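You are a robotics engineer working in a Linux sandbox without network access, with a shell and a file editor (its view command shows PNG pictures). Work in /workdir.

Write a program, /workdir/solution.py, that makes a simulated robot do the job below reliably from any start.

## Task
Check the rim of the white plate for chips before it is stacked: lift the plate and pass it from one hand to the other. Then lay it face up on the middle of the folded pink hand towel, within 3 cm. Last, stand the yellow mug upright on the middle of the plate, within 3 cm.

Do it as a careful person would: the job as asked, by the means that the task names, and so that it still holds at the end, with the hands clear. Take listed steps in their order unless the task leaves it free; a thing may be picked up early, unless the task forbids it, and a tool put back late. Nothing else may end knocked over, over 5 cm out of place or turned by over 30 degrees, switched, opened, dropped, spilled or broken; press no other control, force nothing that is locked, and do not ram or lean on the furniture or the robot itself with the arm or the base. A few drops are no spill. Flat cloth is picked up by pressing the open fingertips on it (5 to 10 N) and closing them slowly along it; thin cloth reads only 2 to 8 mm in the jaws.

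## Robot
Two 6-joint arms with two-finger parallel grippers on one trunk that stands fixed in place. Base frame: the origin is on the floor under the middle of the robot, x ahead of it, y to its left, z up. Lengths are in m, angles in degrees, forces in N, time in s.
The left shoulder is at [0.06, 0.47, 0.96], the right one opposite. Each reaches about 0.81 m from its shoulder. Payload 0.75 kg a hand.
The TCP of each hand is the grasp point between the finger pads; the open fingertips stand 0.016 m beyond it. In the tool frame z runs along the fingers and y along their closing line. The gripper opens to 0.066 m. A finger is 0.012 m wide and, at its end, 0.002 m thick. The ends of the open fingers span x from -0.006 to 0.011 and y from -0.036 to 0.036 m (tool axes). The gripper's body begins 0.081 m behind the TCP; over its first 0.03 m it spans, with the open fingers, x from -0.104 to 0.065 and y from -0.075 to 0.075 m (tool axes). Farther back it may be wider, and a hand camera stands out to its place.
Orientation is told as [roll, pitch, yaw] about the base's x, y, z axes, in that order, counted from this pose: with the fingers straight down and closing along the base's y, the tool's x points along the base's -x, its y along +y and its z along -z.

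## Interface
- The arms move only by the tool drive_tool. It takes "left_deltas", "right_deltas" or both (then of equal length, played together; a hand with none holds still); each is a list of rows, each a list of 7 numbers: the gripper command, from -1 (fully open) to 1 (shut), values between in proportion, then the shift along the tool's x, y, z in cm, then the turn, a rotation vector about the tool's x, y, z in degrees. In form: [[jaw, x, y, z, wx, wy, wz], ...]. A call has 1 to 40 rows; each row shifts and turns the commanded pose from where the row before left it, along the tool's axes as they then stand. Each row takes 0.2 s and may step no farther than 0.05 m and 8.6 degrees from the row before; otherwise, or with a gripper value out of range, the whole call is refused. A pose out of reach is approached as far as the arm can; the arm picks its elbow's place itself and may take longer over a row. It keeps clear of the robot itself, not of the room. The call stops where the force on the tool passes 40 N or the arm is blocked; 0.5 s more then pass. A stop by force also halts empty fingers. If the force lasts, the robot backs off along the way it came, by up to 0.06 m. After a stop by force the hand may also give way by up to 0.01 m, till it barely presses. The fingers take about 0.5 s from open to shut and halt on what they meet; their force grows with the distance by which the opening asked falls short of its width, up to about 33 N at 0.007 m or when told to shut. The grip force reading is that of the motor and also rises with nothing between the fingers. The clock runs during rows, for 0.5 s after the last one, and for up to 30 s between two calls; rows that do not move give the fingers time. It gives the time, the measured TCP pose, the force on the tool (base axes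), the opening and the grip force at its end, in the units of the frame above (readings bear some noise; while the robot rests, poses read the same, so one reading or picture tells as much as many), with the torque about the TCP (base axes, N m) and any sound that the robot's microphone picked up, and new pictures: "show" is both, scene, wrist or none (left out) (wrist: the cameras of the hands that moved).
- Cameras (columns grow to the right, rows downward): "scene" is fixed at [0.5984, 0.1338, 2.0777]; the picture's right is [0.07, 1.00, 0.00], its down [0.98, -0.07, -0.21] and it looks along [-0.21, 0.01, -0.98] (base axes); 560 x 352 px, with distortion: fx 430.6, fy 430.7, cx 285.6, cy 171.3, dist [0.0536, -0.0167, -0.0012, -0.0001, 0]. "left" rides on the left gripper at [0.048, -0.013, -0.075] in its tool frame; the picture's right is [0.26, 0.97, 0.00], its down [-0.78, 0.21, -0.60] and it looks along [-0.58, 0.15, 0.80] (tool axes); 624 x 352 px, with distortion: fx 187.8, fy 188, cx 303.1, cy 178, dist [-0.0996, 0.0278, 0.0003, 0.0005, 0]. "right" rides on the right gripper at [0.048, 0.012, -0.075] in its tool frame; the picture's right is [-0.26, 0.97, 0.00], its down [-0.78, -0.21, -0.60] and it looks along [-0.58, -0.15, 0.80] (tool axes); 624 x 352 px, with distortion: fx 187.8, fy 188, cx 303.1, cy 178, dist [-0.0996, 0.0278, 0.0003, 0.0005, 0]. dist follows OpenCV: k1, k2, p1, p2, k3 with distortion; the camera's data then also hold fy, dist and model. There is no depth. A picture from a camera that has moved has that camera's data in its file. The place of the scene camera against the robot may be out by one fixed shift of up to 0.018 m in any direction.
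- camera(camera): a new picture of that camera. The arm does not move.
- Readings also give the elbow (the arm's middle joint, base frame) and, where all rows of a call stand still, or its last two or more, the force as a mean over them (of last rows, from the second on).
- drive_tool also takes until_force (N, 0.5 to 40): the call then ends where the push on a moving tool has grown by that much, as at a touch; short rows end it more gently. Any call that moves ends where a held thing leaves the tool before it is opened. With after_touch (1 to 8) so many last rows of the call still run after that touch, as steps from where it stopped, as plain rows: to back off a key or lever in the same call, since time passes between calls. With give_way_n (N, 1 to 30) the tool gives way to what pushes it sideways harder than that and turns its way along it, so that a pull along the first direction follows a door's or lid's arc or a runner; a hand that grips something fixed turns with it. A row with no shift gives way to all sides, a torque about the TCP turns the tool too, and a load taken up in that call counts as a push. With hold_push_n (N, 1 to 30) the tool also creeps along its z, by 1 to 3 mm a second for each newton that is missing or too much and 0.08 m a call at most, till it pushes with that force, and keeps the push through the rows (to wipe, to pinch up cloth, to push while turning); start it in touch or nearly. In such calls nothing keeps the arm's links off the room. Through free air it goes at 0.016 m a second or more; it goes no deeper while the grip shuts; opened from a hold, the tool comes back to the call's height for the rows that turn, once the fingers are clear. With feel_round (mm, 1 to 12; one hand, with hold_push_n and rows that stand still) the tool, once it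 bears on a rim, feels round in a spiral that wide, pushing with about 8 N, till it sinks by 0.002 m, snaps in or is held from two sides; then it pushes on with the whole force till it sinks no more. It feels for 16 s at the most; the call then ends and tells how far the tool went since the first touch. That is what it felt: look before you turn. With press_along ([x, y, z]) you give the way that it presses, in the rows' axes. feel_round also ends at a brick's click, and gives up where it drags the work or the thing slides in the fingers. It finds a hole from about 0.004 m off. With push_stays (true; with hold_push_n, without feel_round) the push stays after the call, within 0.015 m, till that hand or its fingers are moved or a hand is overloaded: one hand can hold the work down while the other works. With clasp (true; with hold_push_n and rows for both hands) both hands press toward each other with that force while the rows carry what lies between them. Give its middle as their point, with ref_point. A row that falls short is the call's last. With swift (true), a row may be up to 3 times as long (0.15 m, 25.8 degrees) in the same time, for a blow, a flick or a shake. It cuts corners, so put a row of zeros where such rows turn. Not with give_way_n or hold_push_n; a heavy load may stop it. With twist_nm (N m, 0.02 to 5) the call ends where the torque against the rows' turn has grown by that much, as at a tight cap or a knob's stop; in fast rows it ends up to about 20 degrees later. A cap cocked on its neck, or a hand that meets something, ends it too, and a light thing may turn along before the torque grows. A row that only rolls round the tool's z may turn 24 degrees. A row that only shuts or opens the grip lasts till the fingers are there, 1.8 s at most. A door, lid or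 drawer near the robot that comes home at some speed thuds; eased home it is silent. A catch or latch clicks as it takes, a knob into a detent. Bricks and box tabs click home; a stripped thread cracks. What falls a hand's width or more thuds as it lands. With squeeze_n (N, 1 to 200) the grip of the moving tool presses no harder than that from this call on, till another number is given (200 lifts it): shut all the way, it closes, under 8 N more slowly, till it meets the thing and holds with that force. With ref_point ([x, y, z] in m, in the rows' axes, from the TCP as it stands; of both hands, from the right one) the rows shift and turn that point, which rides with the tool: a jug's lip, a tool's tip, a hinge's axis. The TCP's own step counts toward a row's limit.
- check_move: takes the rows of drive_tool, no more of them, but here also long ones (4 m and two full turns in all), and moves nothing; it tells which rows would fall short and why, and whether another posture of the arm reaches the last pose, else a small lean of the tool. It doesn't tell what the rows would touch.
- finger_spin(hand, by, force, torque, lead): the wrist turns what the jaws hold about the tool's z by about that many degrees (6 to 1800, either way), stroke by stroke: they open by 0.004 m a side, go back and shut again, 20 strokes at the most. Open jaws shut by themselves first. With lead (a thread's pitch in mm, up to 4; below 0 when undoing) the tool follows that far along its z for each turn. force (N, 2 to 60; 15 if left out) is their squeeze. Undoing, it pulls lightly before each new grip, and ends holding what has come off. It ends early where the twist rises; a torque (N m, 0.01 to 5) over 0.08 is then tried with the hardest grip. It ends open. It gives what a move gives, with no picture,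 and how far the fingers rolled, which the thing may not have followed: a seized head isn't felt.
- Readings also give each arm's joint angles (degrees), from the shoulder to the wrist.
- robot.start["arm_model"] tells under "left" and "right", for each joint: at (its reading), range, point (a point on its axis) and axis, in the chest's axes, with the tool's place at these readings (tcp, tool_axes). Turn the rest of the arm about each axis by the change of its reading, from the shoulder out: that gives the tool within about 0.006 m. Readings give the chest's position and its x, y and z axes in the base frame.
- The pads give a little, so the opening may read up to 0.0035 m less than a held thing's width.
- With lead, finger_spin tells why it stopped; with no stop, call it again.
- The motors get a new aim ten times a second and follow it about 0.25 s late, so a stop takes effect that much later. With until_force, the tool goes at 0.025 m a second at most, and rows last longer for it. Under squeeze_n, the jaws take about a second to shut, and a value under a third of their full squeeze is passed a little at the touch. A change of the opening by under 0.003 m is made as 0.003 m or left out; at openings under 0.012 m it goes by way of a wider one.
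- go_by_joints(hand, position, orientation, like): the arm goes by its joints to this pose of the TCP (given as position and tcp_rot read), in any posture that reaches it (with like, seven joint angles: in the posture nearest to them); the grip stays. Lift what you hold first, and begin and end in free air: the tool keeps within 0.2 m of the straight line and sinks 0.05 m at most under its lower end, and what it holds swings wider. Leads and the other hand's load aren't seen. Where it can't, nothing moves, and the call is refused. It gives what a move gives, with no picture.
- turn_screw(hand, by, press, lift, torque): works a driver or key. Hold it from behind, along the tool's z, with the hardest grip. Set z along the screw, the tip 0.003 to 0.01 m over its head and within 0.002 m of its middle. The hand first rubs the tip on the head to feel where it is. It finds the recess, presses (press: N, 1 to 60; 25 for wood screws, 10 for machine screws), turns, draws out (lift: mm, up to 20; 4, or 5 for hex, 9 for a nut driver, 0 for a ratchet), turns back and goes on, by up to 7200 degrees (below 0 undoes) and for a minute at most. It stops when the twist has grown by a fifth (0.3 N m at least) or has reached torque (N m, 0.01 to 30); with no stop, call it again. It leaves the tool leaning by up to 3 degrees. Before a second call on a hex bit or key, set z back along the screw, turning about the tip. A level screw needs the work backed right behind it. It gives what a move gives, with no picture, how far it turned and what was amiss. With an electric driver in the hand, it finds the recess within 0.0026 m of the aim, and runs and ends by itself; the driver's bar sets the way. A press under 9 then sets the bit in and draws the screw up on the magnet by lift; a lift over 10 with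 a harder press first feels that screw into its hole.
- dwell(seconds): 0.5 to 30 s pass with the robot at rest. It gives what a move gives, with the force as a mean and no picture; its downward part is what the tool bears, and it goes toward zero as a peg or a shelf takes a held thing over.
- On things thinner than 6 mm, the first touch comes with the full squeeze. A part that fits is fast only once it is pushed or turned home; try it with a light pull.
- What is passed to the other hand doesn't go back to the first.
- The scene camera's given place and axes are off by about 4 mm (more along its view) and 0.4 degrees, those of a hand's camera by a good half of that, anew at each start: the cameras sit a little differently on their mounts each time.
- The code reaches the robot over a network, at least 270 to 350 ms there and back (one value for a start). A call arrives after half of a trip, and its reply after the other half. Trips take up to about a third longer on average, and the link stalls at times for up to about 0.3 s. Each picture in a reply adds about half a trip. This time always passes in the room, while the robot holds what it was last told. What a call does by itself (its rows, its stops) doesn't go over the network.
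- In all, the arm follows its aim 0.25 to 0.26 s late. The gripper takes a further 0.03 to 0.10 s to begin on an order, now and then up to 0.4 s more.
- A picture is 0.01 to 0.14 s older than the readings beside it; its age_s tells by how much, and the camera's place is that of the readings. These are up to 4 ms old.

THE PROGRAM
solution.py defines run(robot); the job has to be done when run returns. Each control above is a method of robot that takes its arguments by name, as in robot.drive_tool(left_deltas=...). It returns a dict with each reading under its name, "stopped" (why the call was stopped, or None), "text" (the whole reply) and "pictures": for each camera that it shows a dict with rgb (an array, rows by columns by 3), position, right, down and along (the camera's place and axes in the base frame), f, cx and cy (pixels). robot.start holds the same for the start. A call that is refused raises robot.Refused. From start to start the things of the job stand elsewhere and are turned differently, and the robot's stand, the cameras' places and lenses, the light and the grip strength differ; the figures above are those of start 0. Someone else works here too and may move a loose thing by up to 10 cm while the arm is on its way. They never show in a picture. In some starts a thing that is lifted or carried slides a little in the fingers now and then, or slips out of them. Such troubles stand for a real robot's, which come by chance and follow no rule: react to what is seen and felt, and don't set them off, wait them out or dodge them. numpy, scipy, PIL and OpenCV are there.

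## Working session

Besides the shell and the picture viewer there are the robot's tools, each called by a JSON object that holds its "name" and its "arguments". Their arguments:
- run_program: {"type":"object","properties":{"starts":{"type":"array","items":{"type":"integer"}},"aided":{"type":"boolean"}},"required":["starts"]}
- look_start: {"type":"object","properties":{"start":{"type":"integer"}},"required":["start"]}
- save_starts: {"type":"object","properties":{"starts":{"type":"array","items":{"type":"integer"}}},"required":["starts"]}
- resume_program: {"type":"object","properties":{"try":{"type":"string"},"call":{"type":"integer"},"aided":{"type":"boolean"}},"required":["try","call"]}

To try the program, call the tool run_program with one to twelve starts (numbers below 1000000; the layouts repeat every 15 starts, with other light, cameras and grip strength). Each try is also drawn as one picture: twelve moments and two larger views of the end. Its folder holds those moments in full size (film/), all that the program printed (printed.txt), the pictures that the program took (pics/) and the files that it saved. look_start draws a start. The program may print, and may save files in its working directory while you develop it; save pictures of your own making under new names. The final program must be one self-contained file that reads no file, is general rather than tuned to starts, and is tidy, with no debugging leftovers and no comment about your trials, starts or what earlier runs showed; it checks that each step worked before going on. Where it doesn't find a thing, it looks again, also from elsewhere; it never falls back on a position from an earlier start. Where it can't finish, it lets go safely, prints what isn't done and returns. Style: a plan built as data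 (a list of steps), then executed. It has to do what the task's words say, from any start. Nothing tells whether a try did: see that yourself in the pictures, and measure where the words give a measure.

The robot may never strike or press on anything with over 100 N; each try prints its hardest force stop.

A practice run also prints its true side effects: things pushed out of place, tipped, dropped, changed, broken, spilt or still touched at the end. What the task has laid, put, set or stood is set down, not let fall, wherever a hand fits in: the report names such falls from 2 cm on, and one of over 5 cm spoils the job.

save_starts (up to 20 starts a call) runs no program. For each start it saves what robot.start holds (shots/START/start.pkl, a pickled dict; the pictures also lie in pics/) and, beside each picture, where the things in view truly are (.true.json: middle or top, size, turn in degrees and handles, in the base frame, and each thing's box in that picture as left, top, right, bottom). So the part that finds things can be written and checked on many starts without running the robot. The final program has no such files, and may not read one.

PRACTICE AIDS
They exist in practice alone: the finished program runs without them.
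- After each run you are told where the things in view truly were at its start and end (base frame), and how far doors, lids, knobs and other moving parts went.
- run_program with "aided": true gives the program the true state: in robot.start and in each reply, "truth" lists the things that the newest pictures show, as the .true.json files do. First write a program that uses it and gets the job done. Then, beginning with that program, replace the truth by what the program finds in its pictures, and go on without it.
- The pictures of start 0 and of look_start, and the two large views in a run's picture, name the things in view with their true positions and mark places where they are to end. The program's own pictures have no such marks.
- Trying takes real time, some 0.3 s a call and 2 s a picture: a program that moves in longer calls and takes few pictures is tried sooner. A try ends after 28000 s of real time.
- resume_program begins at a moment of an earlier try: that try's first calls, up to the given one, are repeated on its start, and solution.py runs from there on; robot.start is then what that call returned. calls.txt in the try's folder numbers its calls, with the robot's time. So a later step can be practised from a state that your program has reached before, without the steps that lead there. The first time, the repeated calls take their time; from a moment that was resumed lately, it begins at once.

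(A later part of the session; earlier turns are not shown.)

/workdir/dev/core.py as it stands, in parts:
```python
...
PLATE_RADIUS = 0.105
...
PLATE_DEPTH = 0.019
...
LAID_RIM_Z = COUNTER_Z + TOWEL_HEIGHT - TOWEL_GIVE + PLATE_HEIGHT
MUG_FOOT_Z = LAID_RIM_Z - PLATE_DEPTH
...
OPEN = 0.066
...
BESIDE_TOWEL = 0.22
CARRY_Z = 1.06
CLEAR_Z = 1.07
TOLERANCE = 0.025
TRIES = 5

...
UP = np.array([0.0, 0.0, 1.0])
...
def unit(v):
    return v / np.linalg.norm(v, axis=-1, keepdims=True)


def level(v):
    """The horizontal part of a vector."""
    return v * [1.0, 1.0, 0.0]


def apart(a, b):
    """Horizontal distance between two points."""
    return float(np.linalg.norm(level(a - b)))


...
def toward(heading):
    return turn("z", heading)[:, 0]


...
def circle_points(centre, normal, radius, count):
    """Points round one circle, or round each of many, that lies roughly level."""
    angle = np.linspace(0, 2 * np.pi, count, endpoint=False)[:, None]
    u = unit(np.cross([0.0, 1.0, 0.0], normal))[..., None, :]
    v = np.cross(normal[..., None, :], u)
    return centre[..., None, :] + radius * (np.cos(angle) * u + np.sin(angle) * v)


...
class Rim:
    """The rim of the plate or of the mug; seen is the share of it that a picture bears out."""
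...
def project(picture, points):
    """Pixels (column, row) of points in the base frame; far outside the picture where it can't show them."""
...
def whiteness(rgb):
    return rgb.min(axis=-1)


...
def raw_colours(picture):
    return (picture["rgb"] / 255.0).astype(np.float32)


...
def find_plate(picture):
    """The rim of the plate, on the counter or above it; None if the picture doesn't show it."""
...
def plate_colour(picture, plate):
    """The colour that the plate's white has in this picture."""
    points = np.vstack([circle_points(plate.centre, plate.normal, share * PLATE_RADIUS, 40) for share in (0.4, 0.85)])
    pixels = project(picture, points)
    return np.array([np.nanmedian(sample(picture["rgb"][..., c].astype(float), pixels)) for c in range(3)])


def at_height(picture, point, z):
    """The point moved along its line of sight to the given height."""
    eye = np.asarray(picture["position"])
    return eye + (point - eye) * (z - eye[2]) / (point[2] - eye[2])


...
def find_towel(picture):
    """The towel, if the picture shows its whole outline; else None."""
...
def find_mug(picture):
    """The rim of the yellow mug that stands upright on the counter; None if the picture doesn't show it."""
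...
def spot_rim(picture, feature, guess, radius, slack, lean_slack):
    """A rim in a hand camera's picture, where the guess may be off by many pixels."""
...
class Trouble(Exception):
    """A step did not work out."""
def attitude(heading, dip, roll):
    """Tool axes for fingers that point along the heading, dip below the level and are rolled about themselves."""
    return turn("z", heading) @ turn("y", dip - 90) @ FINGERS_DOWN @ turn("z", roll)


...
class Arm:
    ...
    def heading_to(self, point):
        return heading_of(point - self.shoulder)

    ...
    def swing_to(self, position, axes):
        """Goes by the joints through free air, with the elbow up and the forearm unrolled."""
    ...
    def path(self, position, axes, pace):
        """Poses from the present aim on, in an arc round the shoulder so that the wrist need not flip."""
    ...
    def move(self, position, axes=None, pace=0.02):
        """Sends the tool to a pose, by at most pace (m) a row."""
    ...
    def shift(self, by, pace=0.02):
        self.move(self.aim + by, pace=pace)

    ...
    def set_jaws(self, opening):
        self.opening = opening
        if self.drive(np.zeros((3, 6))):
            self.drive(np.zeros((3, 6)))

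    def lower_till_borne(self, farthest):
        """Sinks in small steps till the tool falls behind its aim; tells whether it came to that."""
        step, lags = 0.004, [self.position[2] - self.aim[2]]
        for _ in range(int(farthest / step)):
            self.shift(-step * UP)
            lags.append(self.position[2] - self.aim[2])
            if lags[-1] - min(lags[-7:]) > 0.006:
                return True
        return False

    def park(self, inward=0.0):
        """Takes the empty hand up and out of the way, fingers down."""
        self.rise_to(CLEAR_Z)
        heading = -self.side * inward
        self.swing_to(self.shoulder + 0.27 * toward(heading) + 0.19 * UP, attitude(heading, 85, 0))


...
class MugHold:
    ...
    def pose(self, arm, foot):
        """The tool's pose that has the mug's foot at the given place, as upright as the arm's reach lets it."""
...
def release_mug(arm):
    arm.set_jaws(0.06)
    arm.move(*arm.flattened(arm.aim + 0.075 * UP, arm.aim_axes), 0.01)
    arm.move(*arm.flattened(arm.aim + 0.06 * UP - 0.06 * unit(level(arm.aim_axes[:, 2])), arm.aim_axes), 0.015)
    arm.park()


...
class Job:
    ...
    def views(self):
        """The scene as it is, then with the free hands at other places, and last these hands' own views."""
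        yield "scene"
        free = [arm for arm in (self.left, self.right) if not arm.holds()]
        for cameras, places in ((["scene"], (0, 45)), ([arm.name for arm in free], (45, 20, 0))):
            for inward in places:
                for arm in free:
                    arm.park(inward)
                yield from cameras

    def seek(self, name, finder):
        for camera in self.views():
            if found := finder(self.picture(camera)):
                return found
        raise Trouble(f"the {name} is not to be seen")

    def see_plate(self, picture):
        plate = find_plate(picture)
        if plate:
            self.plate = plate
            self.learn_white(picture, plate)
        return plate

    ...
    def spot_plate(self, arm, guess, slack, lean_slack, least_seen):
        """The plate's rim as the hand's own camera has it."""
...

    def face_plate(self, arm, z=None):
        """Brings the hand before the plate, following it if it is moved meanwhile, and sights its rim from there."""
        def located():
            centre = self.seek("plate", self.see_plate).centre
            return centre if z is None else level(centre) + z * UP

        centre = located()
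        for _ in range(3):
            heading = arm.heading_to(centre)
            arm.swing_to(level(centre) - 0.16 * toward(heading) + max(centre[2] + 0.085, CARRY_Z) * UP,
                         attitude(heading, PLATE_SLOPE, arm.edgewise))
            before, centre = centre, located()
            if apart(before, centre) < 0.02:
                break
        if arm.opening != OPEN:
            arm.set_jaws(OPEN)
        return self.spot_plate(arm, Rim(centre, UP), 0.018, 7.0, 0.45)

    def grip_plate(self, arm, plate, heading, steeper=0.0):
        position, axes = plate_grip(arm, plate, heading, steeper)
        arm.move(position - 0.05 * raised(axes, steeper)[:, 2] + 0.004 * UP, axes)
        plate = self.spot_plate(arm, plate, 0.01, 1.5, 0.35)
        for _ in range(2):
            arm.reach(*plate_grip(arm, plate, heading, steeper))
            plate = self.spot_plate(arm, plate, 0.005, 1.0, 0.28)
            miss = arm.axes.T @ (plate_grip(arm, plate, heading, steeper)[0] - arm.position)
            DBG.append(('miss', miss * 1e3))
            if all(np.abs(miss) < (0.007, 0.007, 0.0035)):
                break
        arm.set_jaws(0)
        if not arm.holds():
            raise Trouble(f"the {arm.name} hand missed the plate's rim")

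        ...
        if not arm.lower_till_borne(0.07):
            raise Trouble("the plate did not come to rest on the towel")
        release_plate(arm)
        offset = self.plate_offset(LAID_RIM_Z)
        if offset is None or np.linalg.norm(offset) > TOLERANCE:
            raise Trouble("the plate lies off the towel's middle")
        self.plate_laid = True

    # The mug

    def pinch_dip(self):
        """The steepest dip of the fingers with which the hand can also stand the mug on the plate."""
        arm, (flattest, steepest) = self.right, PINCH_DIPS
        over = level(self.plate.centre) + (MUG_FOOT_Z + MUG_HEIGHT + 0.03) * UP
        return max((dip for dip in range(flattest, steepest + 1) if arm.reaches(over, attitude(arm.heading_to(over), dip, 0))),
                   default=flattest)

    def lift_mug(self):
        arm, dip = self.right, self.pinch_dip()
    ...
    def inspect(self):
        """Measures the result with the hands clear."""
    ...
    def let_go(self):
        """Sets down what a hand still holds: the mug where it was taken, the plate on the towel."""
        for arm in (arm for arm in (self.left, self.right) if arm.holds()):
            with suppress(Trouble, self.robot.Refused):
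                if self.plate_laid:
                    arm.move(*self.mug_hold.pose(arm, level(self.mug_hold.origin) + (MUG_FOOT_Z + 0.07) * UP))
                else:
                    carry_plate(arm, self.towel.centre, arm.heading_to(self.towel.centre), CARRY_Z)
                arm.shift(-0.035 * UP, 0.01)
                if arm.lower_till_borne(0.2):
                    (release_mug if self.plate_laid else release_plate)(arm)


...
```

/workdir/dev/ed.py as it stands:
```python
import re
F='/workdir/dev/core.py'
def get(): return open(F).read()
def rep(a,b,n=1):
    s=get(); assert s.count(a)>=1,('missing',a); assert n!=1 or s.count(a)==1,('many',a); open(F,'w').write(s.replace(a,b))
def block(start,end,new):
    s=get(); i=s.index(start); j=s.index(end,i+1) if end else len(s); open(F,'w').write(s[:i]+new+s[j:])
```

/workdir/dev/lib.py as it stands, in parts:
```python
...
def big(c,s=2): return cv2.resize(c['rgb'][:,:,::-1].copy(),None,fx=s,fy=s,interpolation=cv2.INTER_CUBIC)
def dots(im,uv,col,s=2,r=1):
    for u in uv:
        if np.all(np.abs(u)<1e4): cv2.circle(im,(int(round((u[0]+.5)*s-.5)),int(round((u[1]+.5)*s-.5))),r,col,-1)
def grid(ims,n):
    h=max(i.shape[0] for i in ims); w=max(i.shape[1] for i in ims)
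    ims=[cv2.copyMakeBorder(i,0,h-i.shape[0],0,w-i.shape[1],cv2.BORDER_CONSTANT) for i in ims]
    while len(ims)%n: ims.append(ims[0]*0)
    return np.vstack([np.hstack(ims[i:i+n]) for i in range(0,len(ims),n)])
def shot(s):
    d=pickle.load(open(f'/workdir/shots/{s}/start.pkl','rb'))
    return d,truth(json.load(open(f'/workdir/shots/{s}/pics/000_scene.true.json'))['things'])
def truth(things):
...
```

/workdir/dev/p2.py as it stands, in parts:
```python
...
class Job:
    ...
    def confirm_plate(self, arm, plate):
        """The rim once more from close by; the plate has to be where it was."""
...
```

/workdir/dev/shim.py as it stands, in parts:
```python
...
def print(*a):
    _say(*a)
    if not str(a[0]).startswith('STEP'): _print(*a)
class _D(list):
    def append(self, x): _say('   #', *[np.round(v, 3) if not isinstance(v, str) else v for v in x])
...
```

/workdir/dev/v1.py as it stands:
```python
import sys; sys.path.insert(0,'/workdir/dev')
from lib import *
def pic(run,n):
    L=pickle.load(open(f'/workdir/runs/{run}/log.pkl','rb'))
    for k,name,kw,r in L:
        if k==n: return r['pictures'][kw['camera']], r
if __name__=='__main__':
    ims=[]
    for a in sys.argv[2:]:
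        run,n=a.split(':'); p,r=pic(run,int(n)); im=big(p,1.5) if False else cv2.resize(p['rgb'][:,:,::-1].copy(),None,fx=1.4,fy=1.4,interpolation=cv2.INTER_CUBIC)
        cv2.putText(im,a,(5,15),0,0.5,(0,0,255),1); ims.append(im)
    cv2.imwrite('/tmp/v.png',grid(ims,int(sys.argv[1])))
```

View /tmp/v.png

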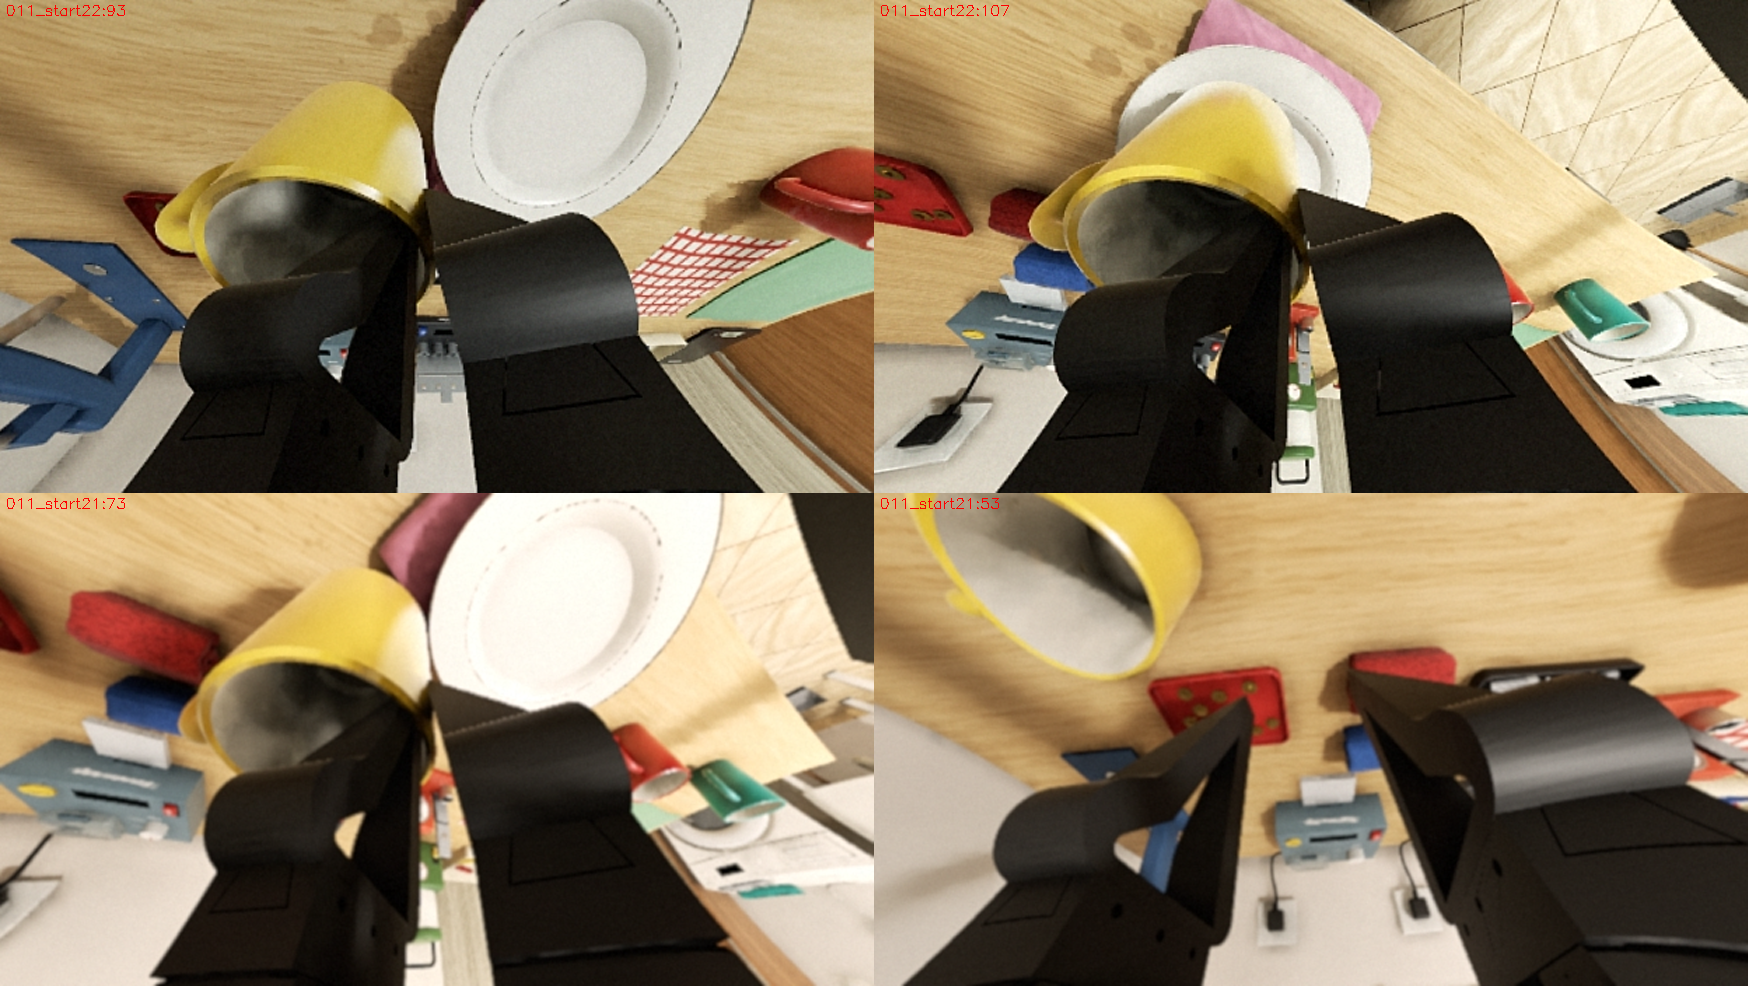

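```bash
cd /workdir/dev; cat > v2.py <<'EOF'
import sys,re; sys.path.insert(0,'/workdir/dev')
from lib import *
from v1 import pic
import core; from core import *
core.DBG=[]
ims=[]
for a in sys.argv[2:]:
    run,n=a.split(':'); p,r=pic(run,int(n)); T=truth(r['truth'])
    g=Rim(T['plate'],UP)
    f=spot_rim(p,whiteness(raw_colours(p)),g,PLATE_RADIUS,0.015,3.0)
    print(a,np.round((f.centre-g.centre)*1e3),np.degrees(f.normal[:2]).round(1),f.seen)
    im=big(p,2); dots(im,project(p,circle_points(f.centre,f.normal,PLATE_RADIUS,120)),(0,0,255),2,2); dots(im,project(p,circle_points(g.centre,g.normal,PLATE_RADIUS,120)),(255,0,0),2,1)
    ims.append(im[:400,300:1150])
cv2.imwrite('/tmp/v.png',grid(ims,int(sys.argv[1])))
EOF
python v2.py 2 011_start22:93 011_start22:107 011_start21:73 $(grep -B1 '# spot ' ../runs/011_start19/trace.txt | grep 'cam right' | tail -2 | head -1 | awk '{print "011_start19:"$1}')
```

```text
011_start22:93 [ -5.  -7. -27.] [ 5.6 -1.8] 0.3
011_start22:107 [ 6. -2. -5.] [-2.3  3.4] 0.475
011_start21:73 [  9.   7. -21.] [ 8.4 -1.6] 0.31666666666666665
011_start19:83 [ 2.  2. -4.] [-2.4  0.9] 0.6083333333333333
```

View /tmp/v.png

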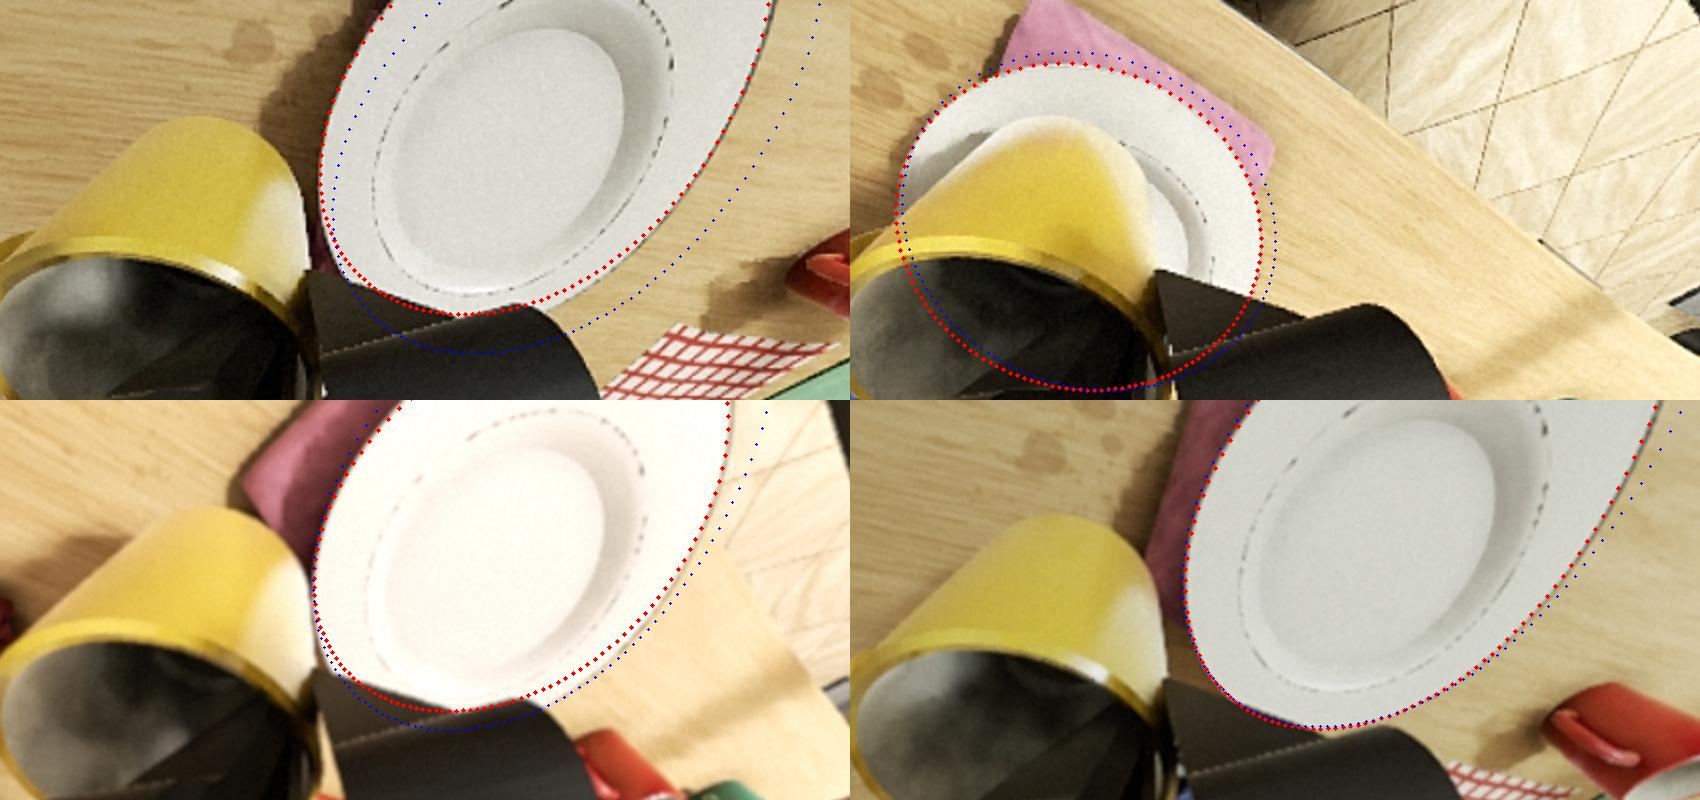

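```bash
cd /workdir/dev; sed -n '/def stand_mug/,/def inspect/p' core_v3.py; python summ.py '010_*' | cut -c1-230; for s in 15 16 17 19 22; do grep -A200 'STEP stand' ../runs/011_start$s/trace.txt | grep '# spot ' | tail -2; done
```

```text
    def stand_mug(self):
        arm = self.right
        depth = PLATE_HEIGHT - PLATE_FLOOR
        plate = Rim(level(self.plate.centre + self.scene_to_hand) + (MUG_FOOT_Z + depth) * UP, UP)
        way = level(plate.centre - arm.aim - arm.aim_axes @ self.mug_in_hand[1])
        if np.linalg.norm(way) > BESIDE_TOWEL:
            arm.shift(way - BESIDE_TOWEL * unit(way))
        position, axes = self.mug_pose(plate.centre - depth * UP - 0.055 * toward(arm.heading_to(plate.centre)), 0.075)
        arm.shift((position[2] - arm.aim[2]) * UP, 0.015)
        arm.move(position, axes, 0.015)
        plate = self.spot_plate(arm, plate, 0.012, 2.5)
        foot = level(plate.centre - depth * plate.normal) + MUG_FOOT_Z * UP
        arm.move(*self.mug_pose(foot, 0.06), 0.01)
        position, axes = self.mug_pose(foot, 0.03)
        arm.move(position, axes, 0.008)
        arm.shift(level(position - arm.position) - 0.008 * UP, 0.005)
        if not arm.lower_till_borne(0.06):
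            raise Trouble("the mug did not come to rest on the plate")
        self.release_mug(arm)
        self.inspect()

    def release_mug(self, arm):
        arm.set_jaws(0.012)
        arm.set_jaws(0.03)
        back = -unit(level(arm.aim_axes[:, 2]))
        arm.move(arm.aim + 0.075 * UP + 0.015 * back, raised(arm.aim_axes, 8), 0.01)
        arm.shift(0.06 * UP + 0.07 * back, 0.015)
        self.park(arm)

    def inspect(self):
010_start15 P [2 4] axis [ 0 13] box [-7 -5] tw [0 0] ptilt 3 mtilt 15 seen .86 .54 .64 .64 .71 .70 .49 .45 .85 .75 .42 lgap4.1-4.8 rgap3.9-4.5 Fmax 34
010_start16 P [ 5 -1] axis [-3 18] box [-9 0] tw [0 0] ptilt 4 mtilt 10 seen .81 .66 .68 .89 .76 .63 .76 .69 .43 lgap4.3-4.8 rgap3.7-4.8 Fmax 30
010_start17 P [ 4 12] axis [ 9 18] box [-3 3] tw [0 0] ptilt 3 mtilt 7 seen .72 .69 .66 .85 .85 .55 .58 .88 .67 .36 lgap4.0-4.2 rgap3.5-5.7 Fmax 31
010_start18 P [ 2 -1] axis [-7 27] box [-11  8] tw [0 0] ptilt 7 mtilt 7 seen .95 .72 .54 .57 .75 .69 .60 .89 .66 .42 lgap5.9-6.3 rgap3.5-4.6 Fmax 31
010_start19 P [1 8] axis [ 1 10] box [ 1 -9] tw [0 0] ptilt 3 mtilt 3 seen .76 .69 .64 .63 .82 .67 .55 .58 .8 .73 .36 lgap3.7-4.1 rgap3.7-4.8 Fmax 20
010_start20 P [14 9] axis [-1 11] box [-5 -8] tw [0 0] ptilt 16 mtilt 0 MUGMOVED0.05 seen .95 .53 .55 .83 .70 .4 .5 .93 .75 .55 lgap6.0-6.0 rgap3.9-4.4 Fmax 29
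010_start21 P [5 3] axis [-1 7] box [ -3 -12] tw [4 0] ptilt 3 mtilt 2 seen .78 .58 .61 .64 .71 .71 .52 .85 .75 .51 lgap3.8-3.8 rgap3.8-5.1 Fmax 28
010_start22 P [5 1] axis [ 4 11] box [-1 -8] tw [0 0] ptilt 5 mtilt 1 seen .67 .61 .64 .62 .87 .60 .59 .55 .8 .76 .45 lgap4.0-4.0 rgap3.7-4.7 Fmax 31
010_start23 P [-3 10] axis [5 6] box [ -1 -12] tw [9 0] ptilt 3 mtilt 3 seen .65 .58 .62 .75 .65 .6 .53 .80 .75 .47 lgap4.0-5.8 rgap5.0-5.8 Fmax 27
010_start24 P [-3 3] axis [-1 9] box [-10 -9] tw [0 0] ptilt 3 mtilt 3 seen .75 .75 .67 .77 .67 .62 .85 .71 .43 lgap3.6-3.6 rgap4.6-5.6 Fmax 34
010_start25 P [5 4] axis [ 1 13] box [-12 -1] tw [0 0] ptilt 4 mtilt 4 seen .77 .62 .65 .65 .86 .76 .59 .6 .77 .70 .48 lgap4.2-4.2 rgap3.5-4.5 Fmax 31 STOP@52
010_start26 P [-1 0] axis [1 8] box [-13 -6] tw [0 0] ptilt 4 mtilt 1 seen .71 .64 .60 .60 .72 .65 .65 .55 .85 .81 .31 lgap3.6-3.9 rgap3.6-6.7 Fmax 27
   # spot [  7.849  -1.005 -11.604] [3.343 0.713] 0.642
   # spot [-4.213 -6.937 -4.37 ] [2.038 1.86 ] 0.308
   # spot [ 6.746 -4.737 -3.68 ] [0.508 0.175] 0.642
   # spot [-1.661 -3.589 -1.869] [ 0.08  -0.262] 0.35
   # spot [12.338  5.983  9.929] [ 5.184 -4.747] 0.692
   # spot [-12.223 -11.103 -20.879] [ 6.752 -3.412] 0.375
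   # spot [ 0.058 -3.187 -2.96 ] [-2.363  0.852] 0.608
   # spot [1.586 6.711 4.936] [-3.387  0.744] 0.467
   # spot [ -2.166  -8.121 -25.564] [ 4.376 -2.006] 0.35
   # spot [10.776  5.379 18.219] [1.917 3.601] 0.4
```

```bash
cd /workdir/dev; grep -n -A32 'SCENARIO' ../runs/011_start18/trace.txt | cut -c1-200; python v1.py 2 $(grep -A32 SCENARIO ../runs/011_start18/trace.txt | grep ' cam ' | head -4 | awk '{print "011_start18:"$1}')
```

```text
26:SCENARIO drop left [0.433 0.373 1.037]
27-14 dr l 20.9 [0.4337,0.3734,1.0435] [-75.4,-1.6,74.9] [2,-2,-9] 0.0136 0.0 [-22,146,-1,-19,89] 
28-15 dr l 22.4 [0.4333,0.3733,1.0454] [-75.5,-1.6,74.8] [2,-2,-12] 0.0 25.8 [-22,146,-2,-19,90] 
29-lift the plate: dropped
30-16 dr l 24.0 [0.4336,0.3734,1.0463] [-75.6,-1.6,74.8] [2,-2,-11] 0.0 25.8 [-22,146,-2,-19,90] 
31-17 dr l 25.7 [0.4344,0.3752,1.047] [-75.7,-1.5,75.5] [4,2,-6] 0.0199 0.1 [-22,145,0,-19,88] 
32-18 dr l 27.6 [0.3903,0.3858,1.0651] [-76.8,-1.5,75.5] [12,-3,-1] 0.0199 0.1 [-35,151,1,-12,88] 
33-19 go l 30.8 [0.3294,0.4668,1.1457] [-0.4,-4.4,-0.9] [-11,-1,-10] 0.0199 0.0 [-18,92,0,101,0] 
34-20 dr r 32.3 [0.2794,-0.0794,1.1573] [-0.5,0.2,0.1] [-2,-4,-2] 0.0661 0.0 [29,27,0,124,61] 
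35-   # STEP lift the plate
36-21 cam scene P[0.666,0.344,0.873]y-35.0t0 F[0.455,0.055,0.888]y-172.0t0 M[0.492,-0.306,0.908]y-90.0t0
37-   # plate 0.414 0.283
38-22 go l 34.3 [0.3295,0.4688,1.1467] [0.0,-4.5,-0.5] [-8,-1,-9] 0.0199 0.1 [-18,92,0,101,0] 
39-23 go r 36.6 [0.3343,-0.4688,1.143] [0.1,-3.3,0.1] [12,1,10] 0.0661 0.1 [-16,91,0,102,0] 
40-24 cam scene P[0.666,0.344,0.873]y-35.0t0 F[0.455,0.055,0.888]y-172.0t0 M[0.492,-0.306,0.908]y-90.0t0
41-   # plate 0.408 0.225
42-25 go l 39.4 [0.2502,0.2807,1.1464] [0.0,-4.2,-44.9] [-7,8,-12] 0.0199 0.2 [-18,92,0,102,0] 
43-26 go r 41.4 [0.2544,-0.2785,1.1425] [0.1,-3.4,44.7] [6,5,3] 0.0661 0.2 [-17,92,0,102,0] 
44-27 cam scene P[0.666,0.344,0.873]y-35.0t0 F[0.455,0.055,0.888]y-172.0t0 M[0.492,-0.306,0.908]y-90.0t0
45-   # plate 0.453 0.167
46-28 go l 43.3 [0.2501,0.2798,1.1468] [0.0,-4.4,-45.1] [-5,6,-8] 0.0199 0.0 [-18,92,0,102,0] 
47-29 go r 44.3 [0.2535,-0.278,1.1429] [0.1,-3.4,44.9] [5,4,3] 0.0661 0.0 [-17,92,0,102,0] 
48-30 cam left P[0.666,0.344,0.873]y-35.0t0 F[0.455,0.055,0.888]y-172.0t0 M[0.492,-0.306,0.908]y-90.0t0
49-   # plate 0.409 0.342
50-31 cam right P[0.666,0.344,0.873]y-35.0t0 F[0.455,0.055,0.888]y-172.0t0 M[0.492,-0.306,0.908]y-90.0t0
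51-   # plate 0.894 0.775
52-32 go l 49.6 [0.522,0.371,1.0587] [-76.5,0.1,77.7] [2,0,8] 0.0199 0.1 [-7,129,-1,-19,91] 
53-33 cam scene P[0.666,0.344,0.873]y-35.0t0 F[0.455,0.055,0.888]y-172.0t0 M[0.492,-0.306,0.908]y-90.0t0
54-   # plate 0.444 0.25
55-34 dr l 51.5 [0.5213,0.3725,1.0538] [-75.0,0.1,77.9] [-4,0,-8] 0.0199 0.1 [-7,129,-1,-17,91] 
56-35 go l 54.9 [0.3334,0.469,1.1389] [0.0,-3.0,0.2] [0,-2,-9] 0.0199 0.1 [-16,92,0,101,0] 
57-36 go r 56.9 [0.3332,-0.4686,1.1433] [0.1,-3.6,0.4] [4,0,0] 0.0661 0.0 [-17,92,0,102,0] 
58-37 cam scene P[0.666,0.344,0.873]y-35.0t0 F[0.455,0.055,0.888]y-172.0t0 M[0.492,-0.306,0.908]y-90.0t0
```

View /tmp/v.png

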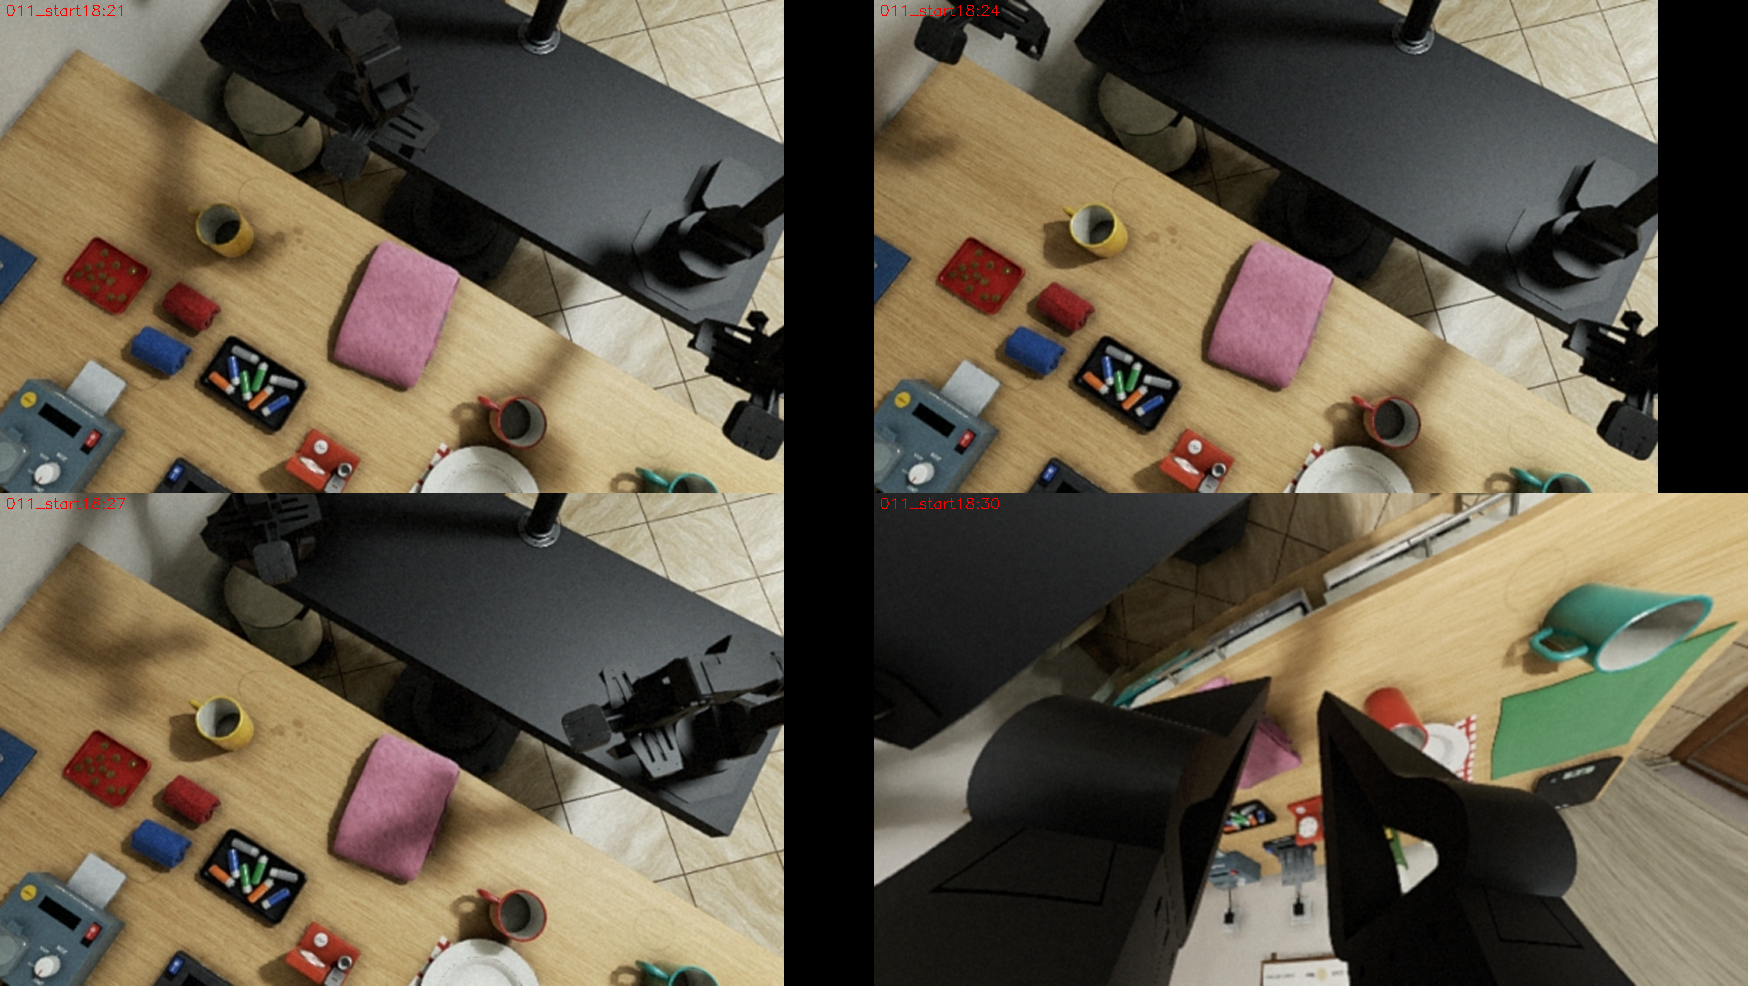

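```bash
cd /workdir/dev; cat > e1.py <<'EOF'
from ed import *
block('    def face_plate(','    def grip_plate(','''    def face_plate(self, arm, z=None):
        """Brings the hand before the plate, following it if it is moved meanwhile, and sights its rim from there."""
        self.seek("plate", self.see_plate)
        for _ in range(3):
            centre = self.plate.centre if z is None else level(self.plate.centre) + z * UP
            heading, above = arm.heading_to(centre), max(0.085, CARRY_Z - centre[2])
            arm.swing_to(centre - 0.16 * toward(heading) + above * UP,
                         attitude(heading, np.degrees(np.arctan2(above, 0.16)) - 15, arm.edgewise))
            self.see_plate(self.picture("scene"))
            if apart(centre, self.plate.centre) < 0.02:
                break
        arm.open_wide()
        return self.spot_plate(arm, Rim(centre, UP), 0.018, 7.0, 0.45)

''')
rep('''    def lower_till_borne(''','''    def open_wide(self):
        if self.opening != OPEN:
            self.set_jaws(OPEN)

    def lower_till_borne(''')
rep('''                    arm.park(inward)
''','''                    arm.park(inward)
                    arm.open_wide()
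''')
block('    def stand_mug(','    def inspect(','''    def carry_mug(self, place):
        """Takes the mug low over the counter to the towel's side, and from there up and over the place."""
        arm, hold = self.right, self.mug_hold
        foot = arm.aim + arm.aim_axes @ hold.foot_in_tool
        if apart(foot, self.towel.centre) > BESIDE_TOWEL:
            foot = level(self.towel.centre) + BESIDE_TOWEL * unit(level(foot - self.towel.centre)) + foot[2] * UP
            arm.move(*hold.pose(arm, foot))
        for point in (foot, place):
            arm.move(*hold.pose(arm, level(point) + (MUG_FOOT_Z + 0.072) * UP), 0.015)

    def stand_mug(self):
        arm, hold = self.right, self.mug_hold
        self.confirm_plate()
        guess = Rim(level(self.plate.centre + self.scene_to_hand) + LAID_RIM_Z * UP, UP)
        self.carry_mug(guess.centre - 0.05 * toward(arm.heading_to(guess.centre)))
        plate = self.spot_plate(arm, guess, 0.012, 2.5, 0.2)
        middle = level(plate.centre - PLATE_DEPTH * plate.normal) + MUG_FOOT_Z * UP
        arm.move(*hold.pose(arm, middle + 0.06 * UP), 0.01)
        position, axes = hold.pose(arm, middle + 0.03 * UP)
        arm.move(position, axes, 0.008)
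        arm.shift(level(position - arm.position) - 0.008 * UP, 0.005)
        if not arm.lower_till_borne(0.06):
            raise Trouble("the mug did not come to rest on the plate")
        release_mug(arm)
        self.inspect()

''')
rep('''    # The mug

''','''    def confirm_plate(self):
        """Makes sure that the plate has stayed on the towel's middle; if not, the right hand is freed for it."""
        picture = self.picture("scene")
        if self.see_plate(picture):
            self.plate.centre = at_height(picture, self.plate.centre, LAID_RIM_Z)
        if apart(self.plate.centre, self.towel.centre) > ALLOWED_MISS:
            self.let_go()
            self.plate_laid = False
            raise Trouble("the plate has been moved")

    # The mug

''')
rep('TOLERANCE = 0.025\n','ALLOWED_MISS = 0.03\nTOLERANCE = 0.025\n')
rep('''                    arm.move(*self.mug_hold.pose(arm, level(self.mug_hold.origin) + (MUG_FOOT_Z + 0.07) * UP))
''','''                    arm.move(*self.mug_hold.pose(arm, level(self.mug_hold.origin) + (MUG_FOOT_Z + 0.072) * UP))
''')
EOF
python e1.py; cat core.py shim.py > ../solution.py
cat > t8.py <<'EOF'
import sys; sys.path.insert(0,'/workdir/dev')
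from lib import *
import core; from core import *
from multiprocessing import Pool
def one(s):
    core.DBG=D=[]
    d,T=shot(s); p=dict(d['pictures']['scene']); p['white']=np.full(3,215.)
    P=find_plate(p)
    if P: p['white']=plate_colour(p,P)
    W=find_towel(p); M=find_mug(p)
    e=lambda a,k: None if a is None else (round(apart(a.centre,T[k])*1e3) if k in T else '?')
    return s,e(P,'plate'),e(W,'towel'),e(M,'mug'),[(x[0],*np.round(x[1:],3).tolist()) for x in D]
if __name__=='__main__':
    R=Pool(4).map(one,range(int(sys.argv[1]),int(sys.argv[2])))
    for r in R:
        if any(x is None or x=='?' or x>20 for x in r[1:4]): print(*r)
    print(len(R),[max(r[i] for r in R if isinstance(r[i],int)) for i in (1,2,3)])
EOF
nproc; time python t8.py 0 60
```

```text
2
10 15 22 15 [('plate', 0.996, 0.992), ('towel', -0.005, -0.008, 0.954, 0.859), ('mug', 0.864, 0.7)]
20 14 11 25 [('plate', 0.996, 1.0), ('towel', -0.007, -0.009, 0.957, 0.836), ('mug', 0.731, 0.717)]
21 12 12 21 [('plate', 0.997, 1.0), ('towel', -0.004, -0.004, 0.939, 0.849), ('mug', 0.803, 0.933)]
23 19 27 20 [('plate', 0.996, 0.983), ('towel', -0.008, -0.007, 0.955, 0.842), ('mug', 0.584, 0.6)]
29 20 22 19 [('plate', 0.996, 1.0), ('towel', 0.002, -0.009, 0.933, 0.832), ('mug', 0.761, 0.692)]
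39 20 22 22 [('plate', 0.994, 0.892), ('towel', -0.005, -0.01, 0.946, 0.821), ('mug', 0.657, 0.617)]
44 25 23 32 [('plate', 0.996, 1.0), ('towel', 0.001, -0.004, 0.936, 0.866), ('mug', 0.8, 0.817)]
49 20 24 17 [('plate', 0.996, 0.992), ('towel', -0.008, -0.01, 0.962, 0.839), ('mug', 0.785, 0.725)]
58 20 16 29 [('plate', 0.996, 1.0), ('towel', -0.01, -0.002, 0.983, 0.867), ('mug', 0.809, 0.742)]
60 [25, 27, 32]
real	0m18.833s
user	0m32.919s
sys	0m3.297s
```

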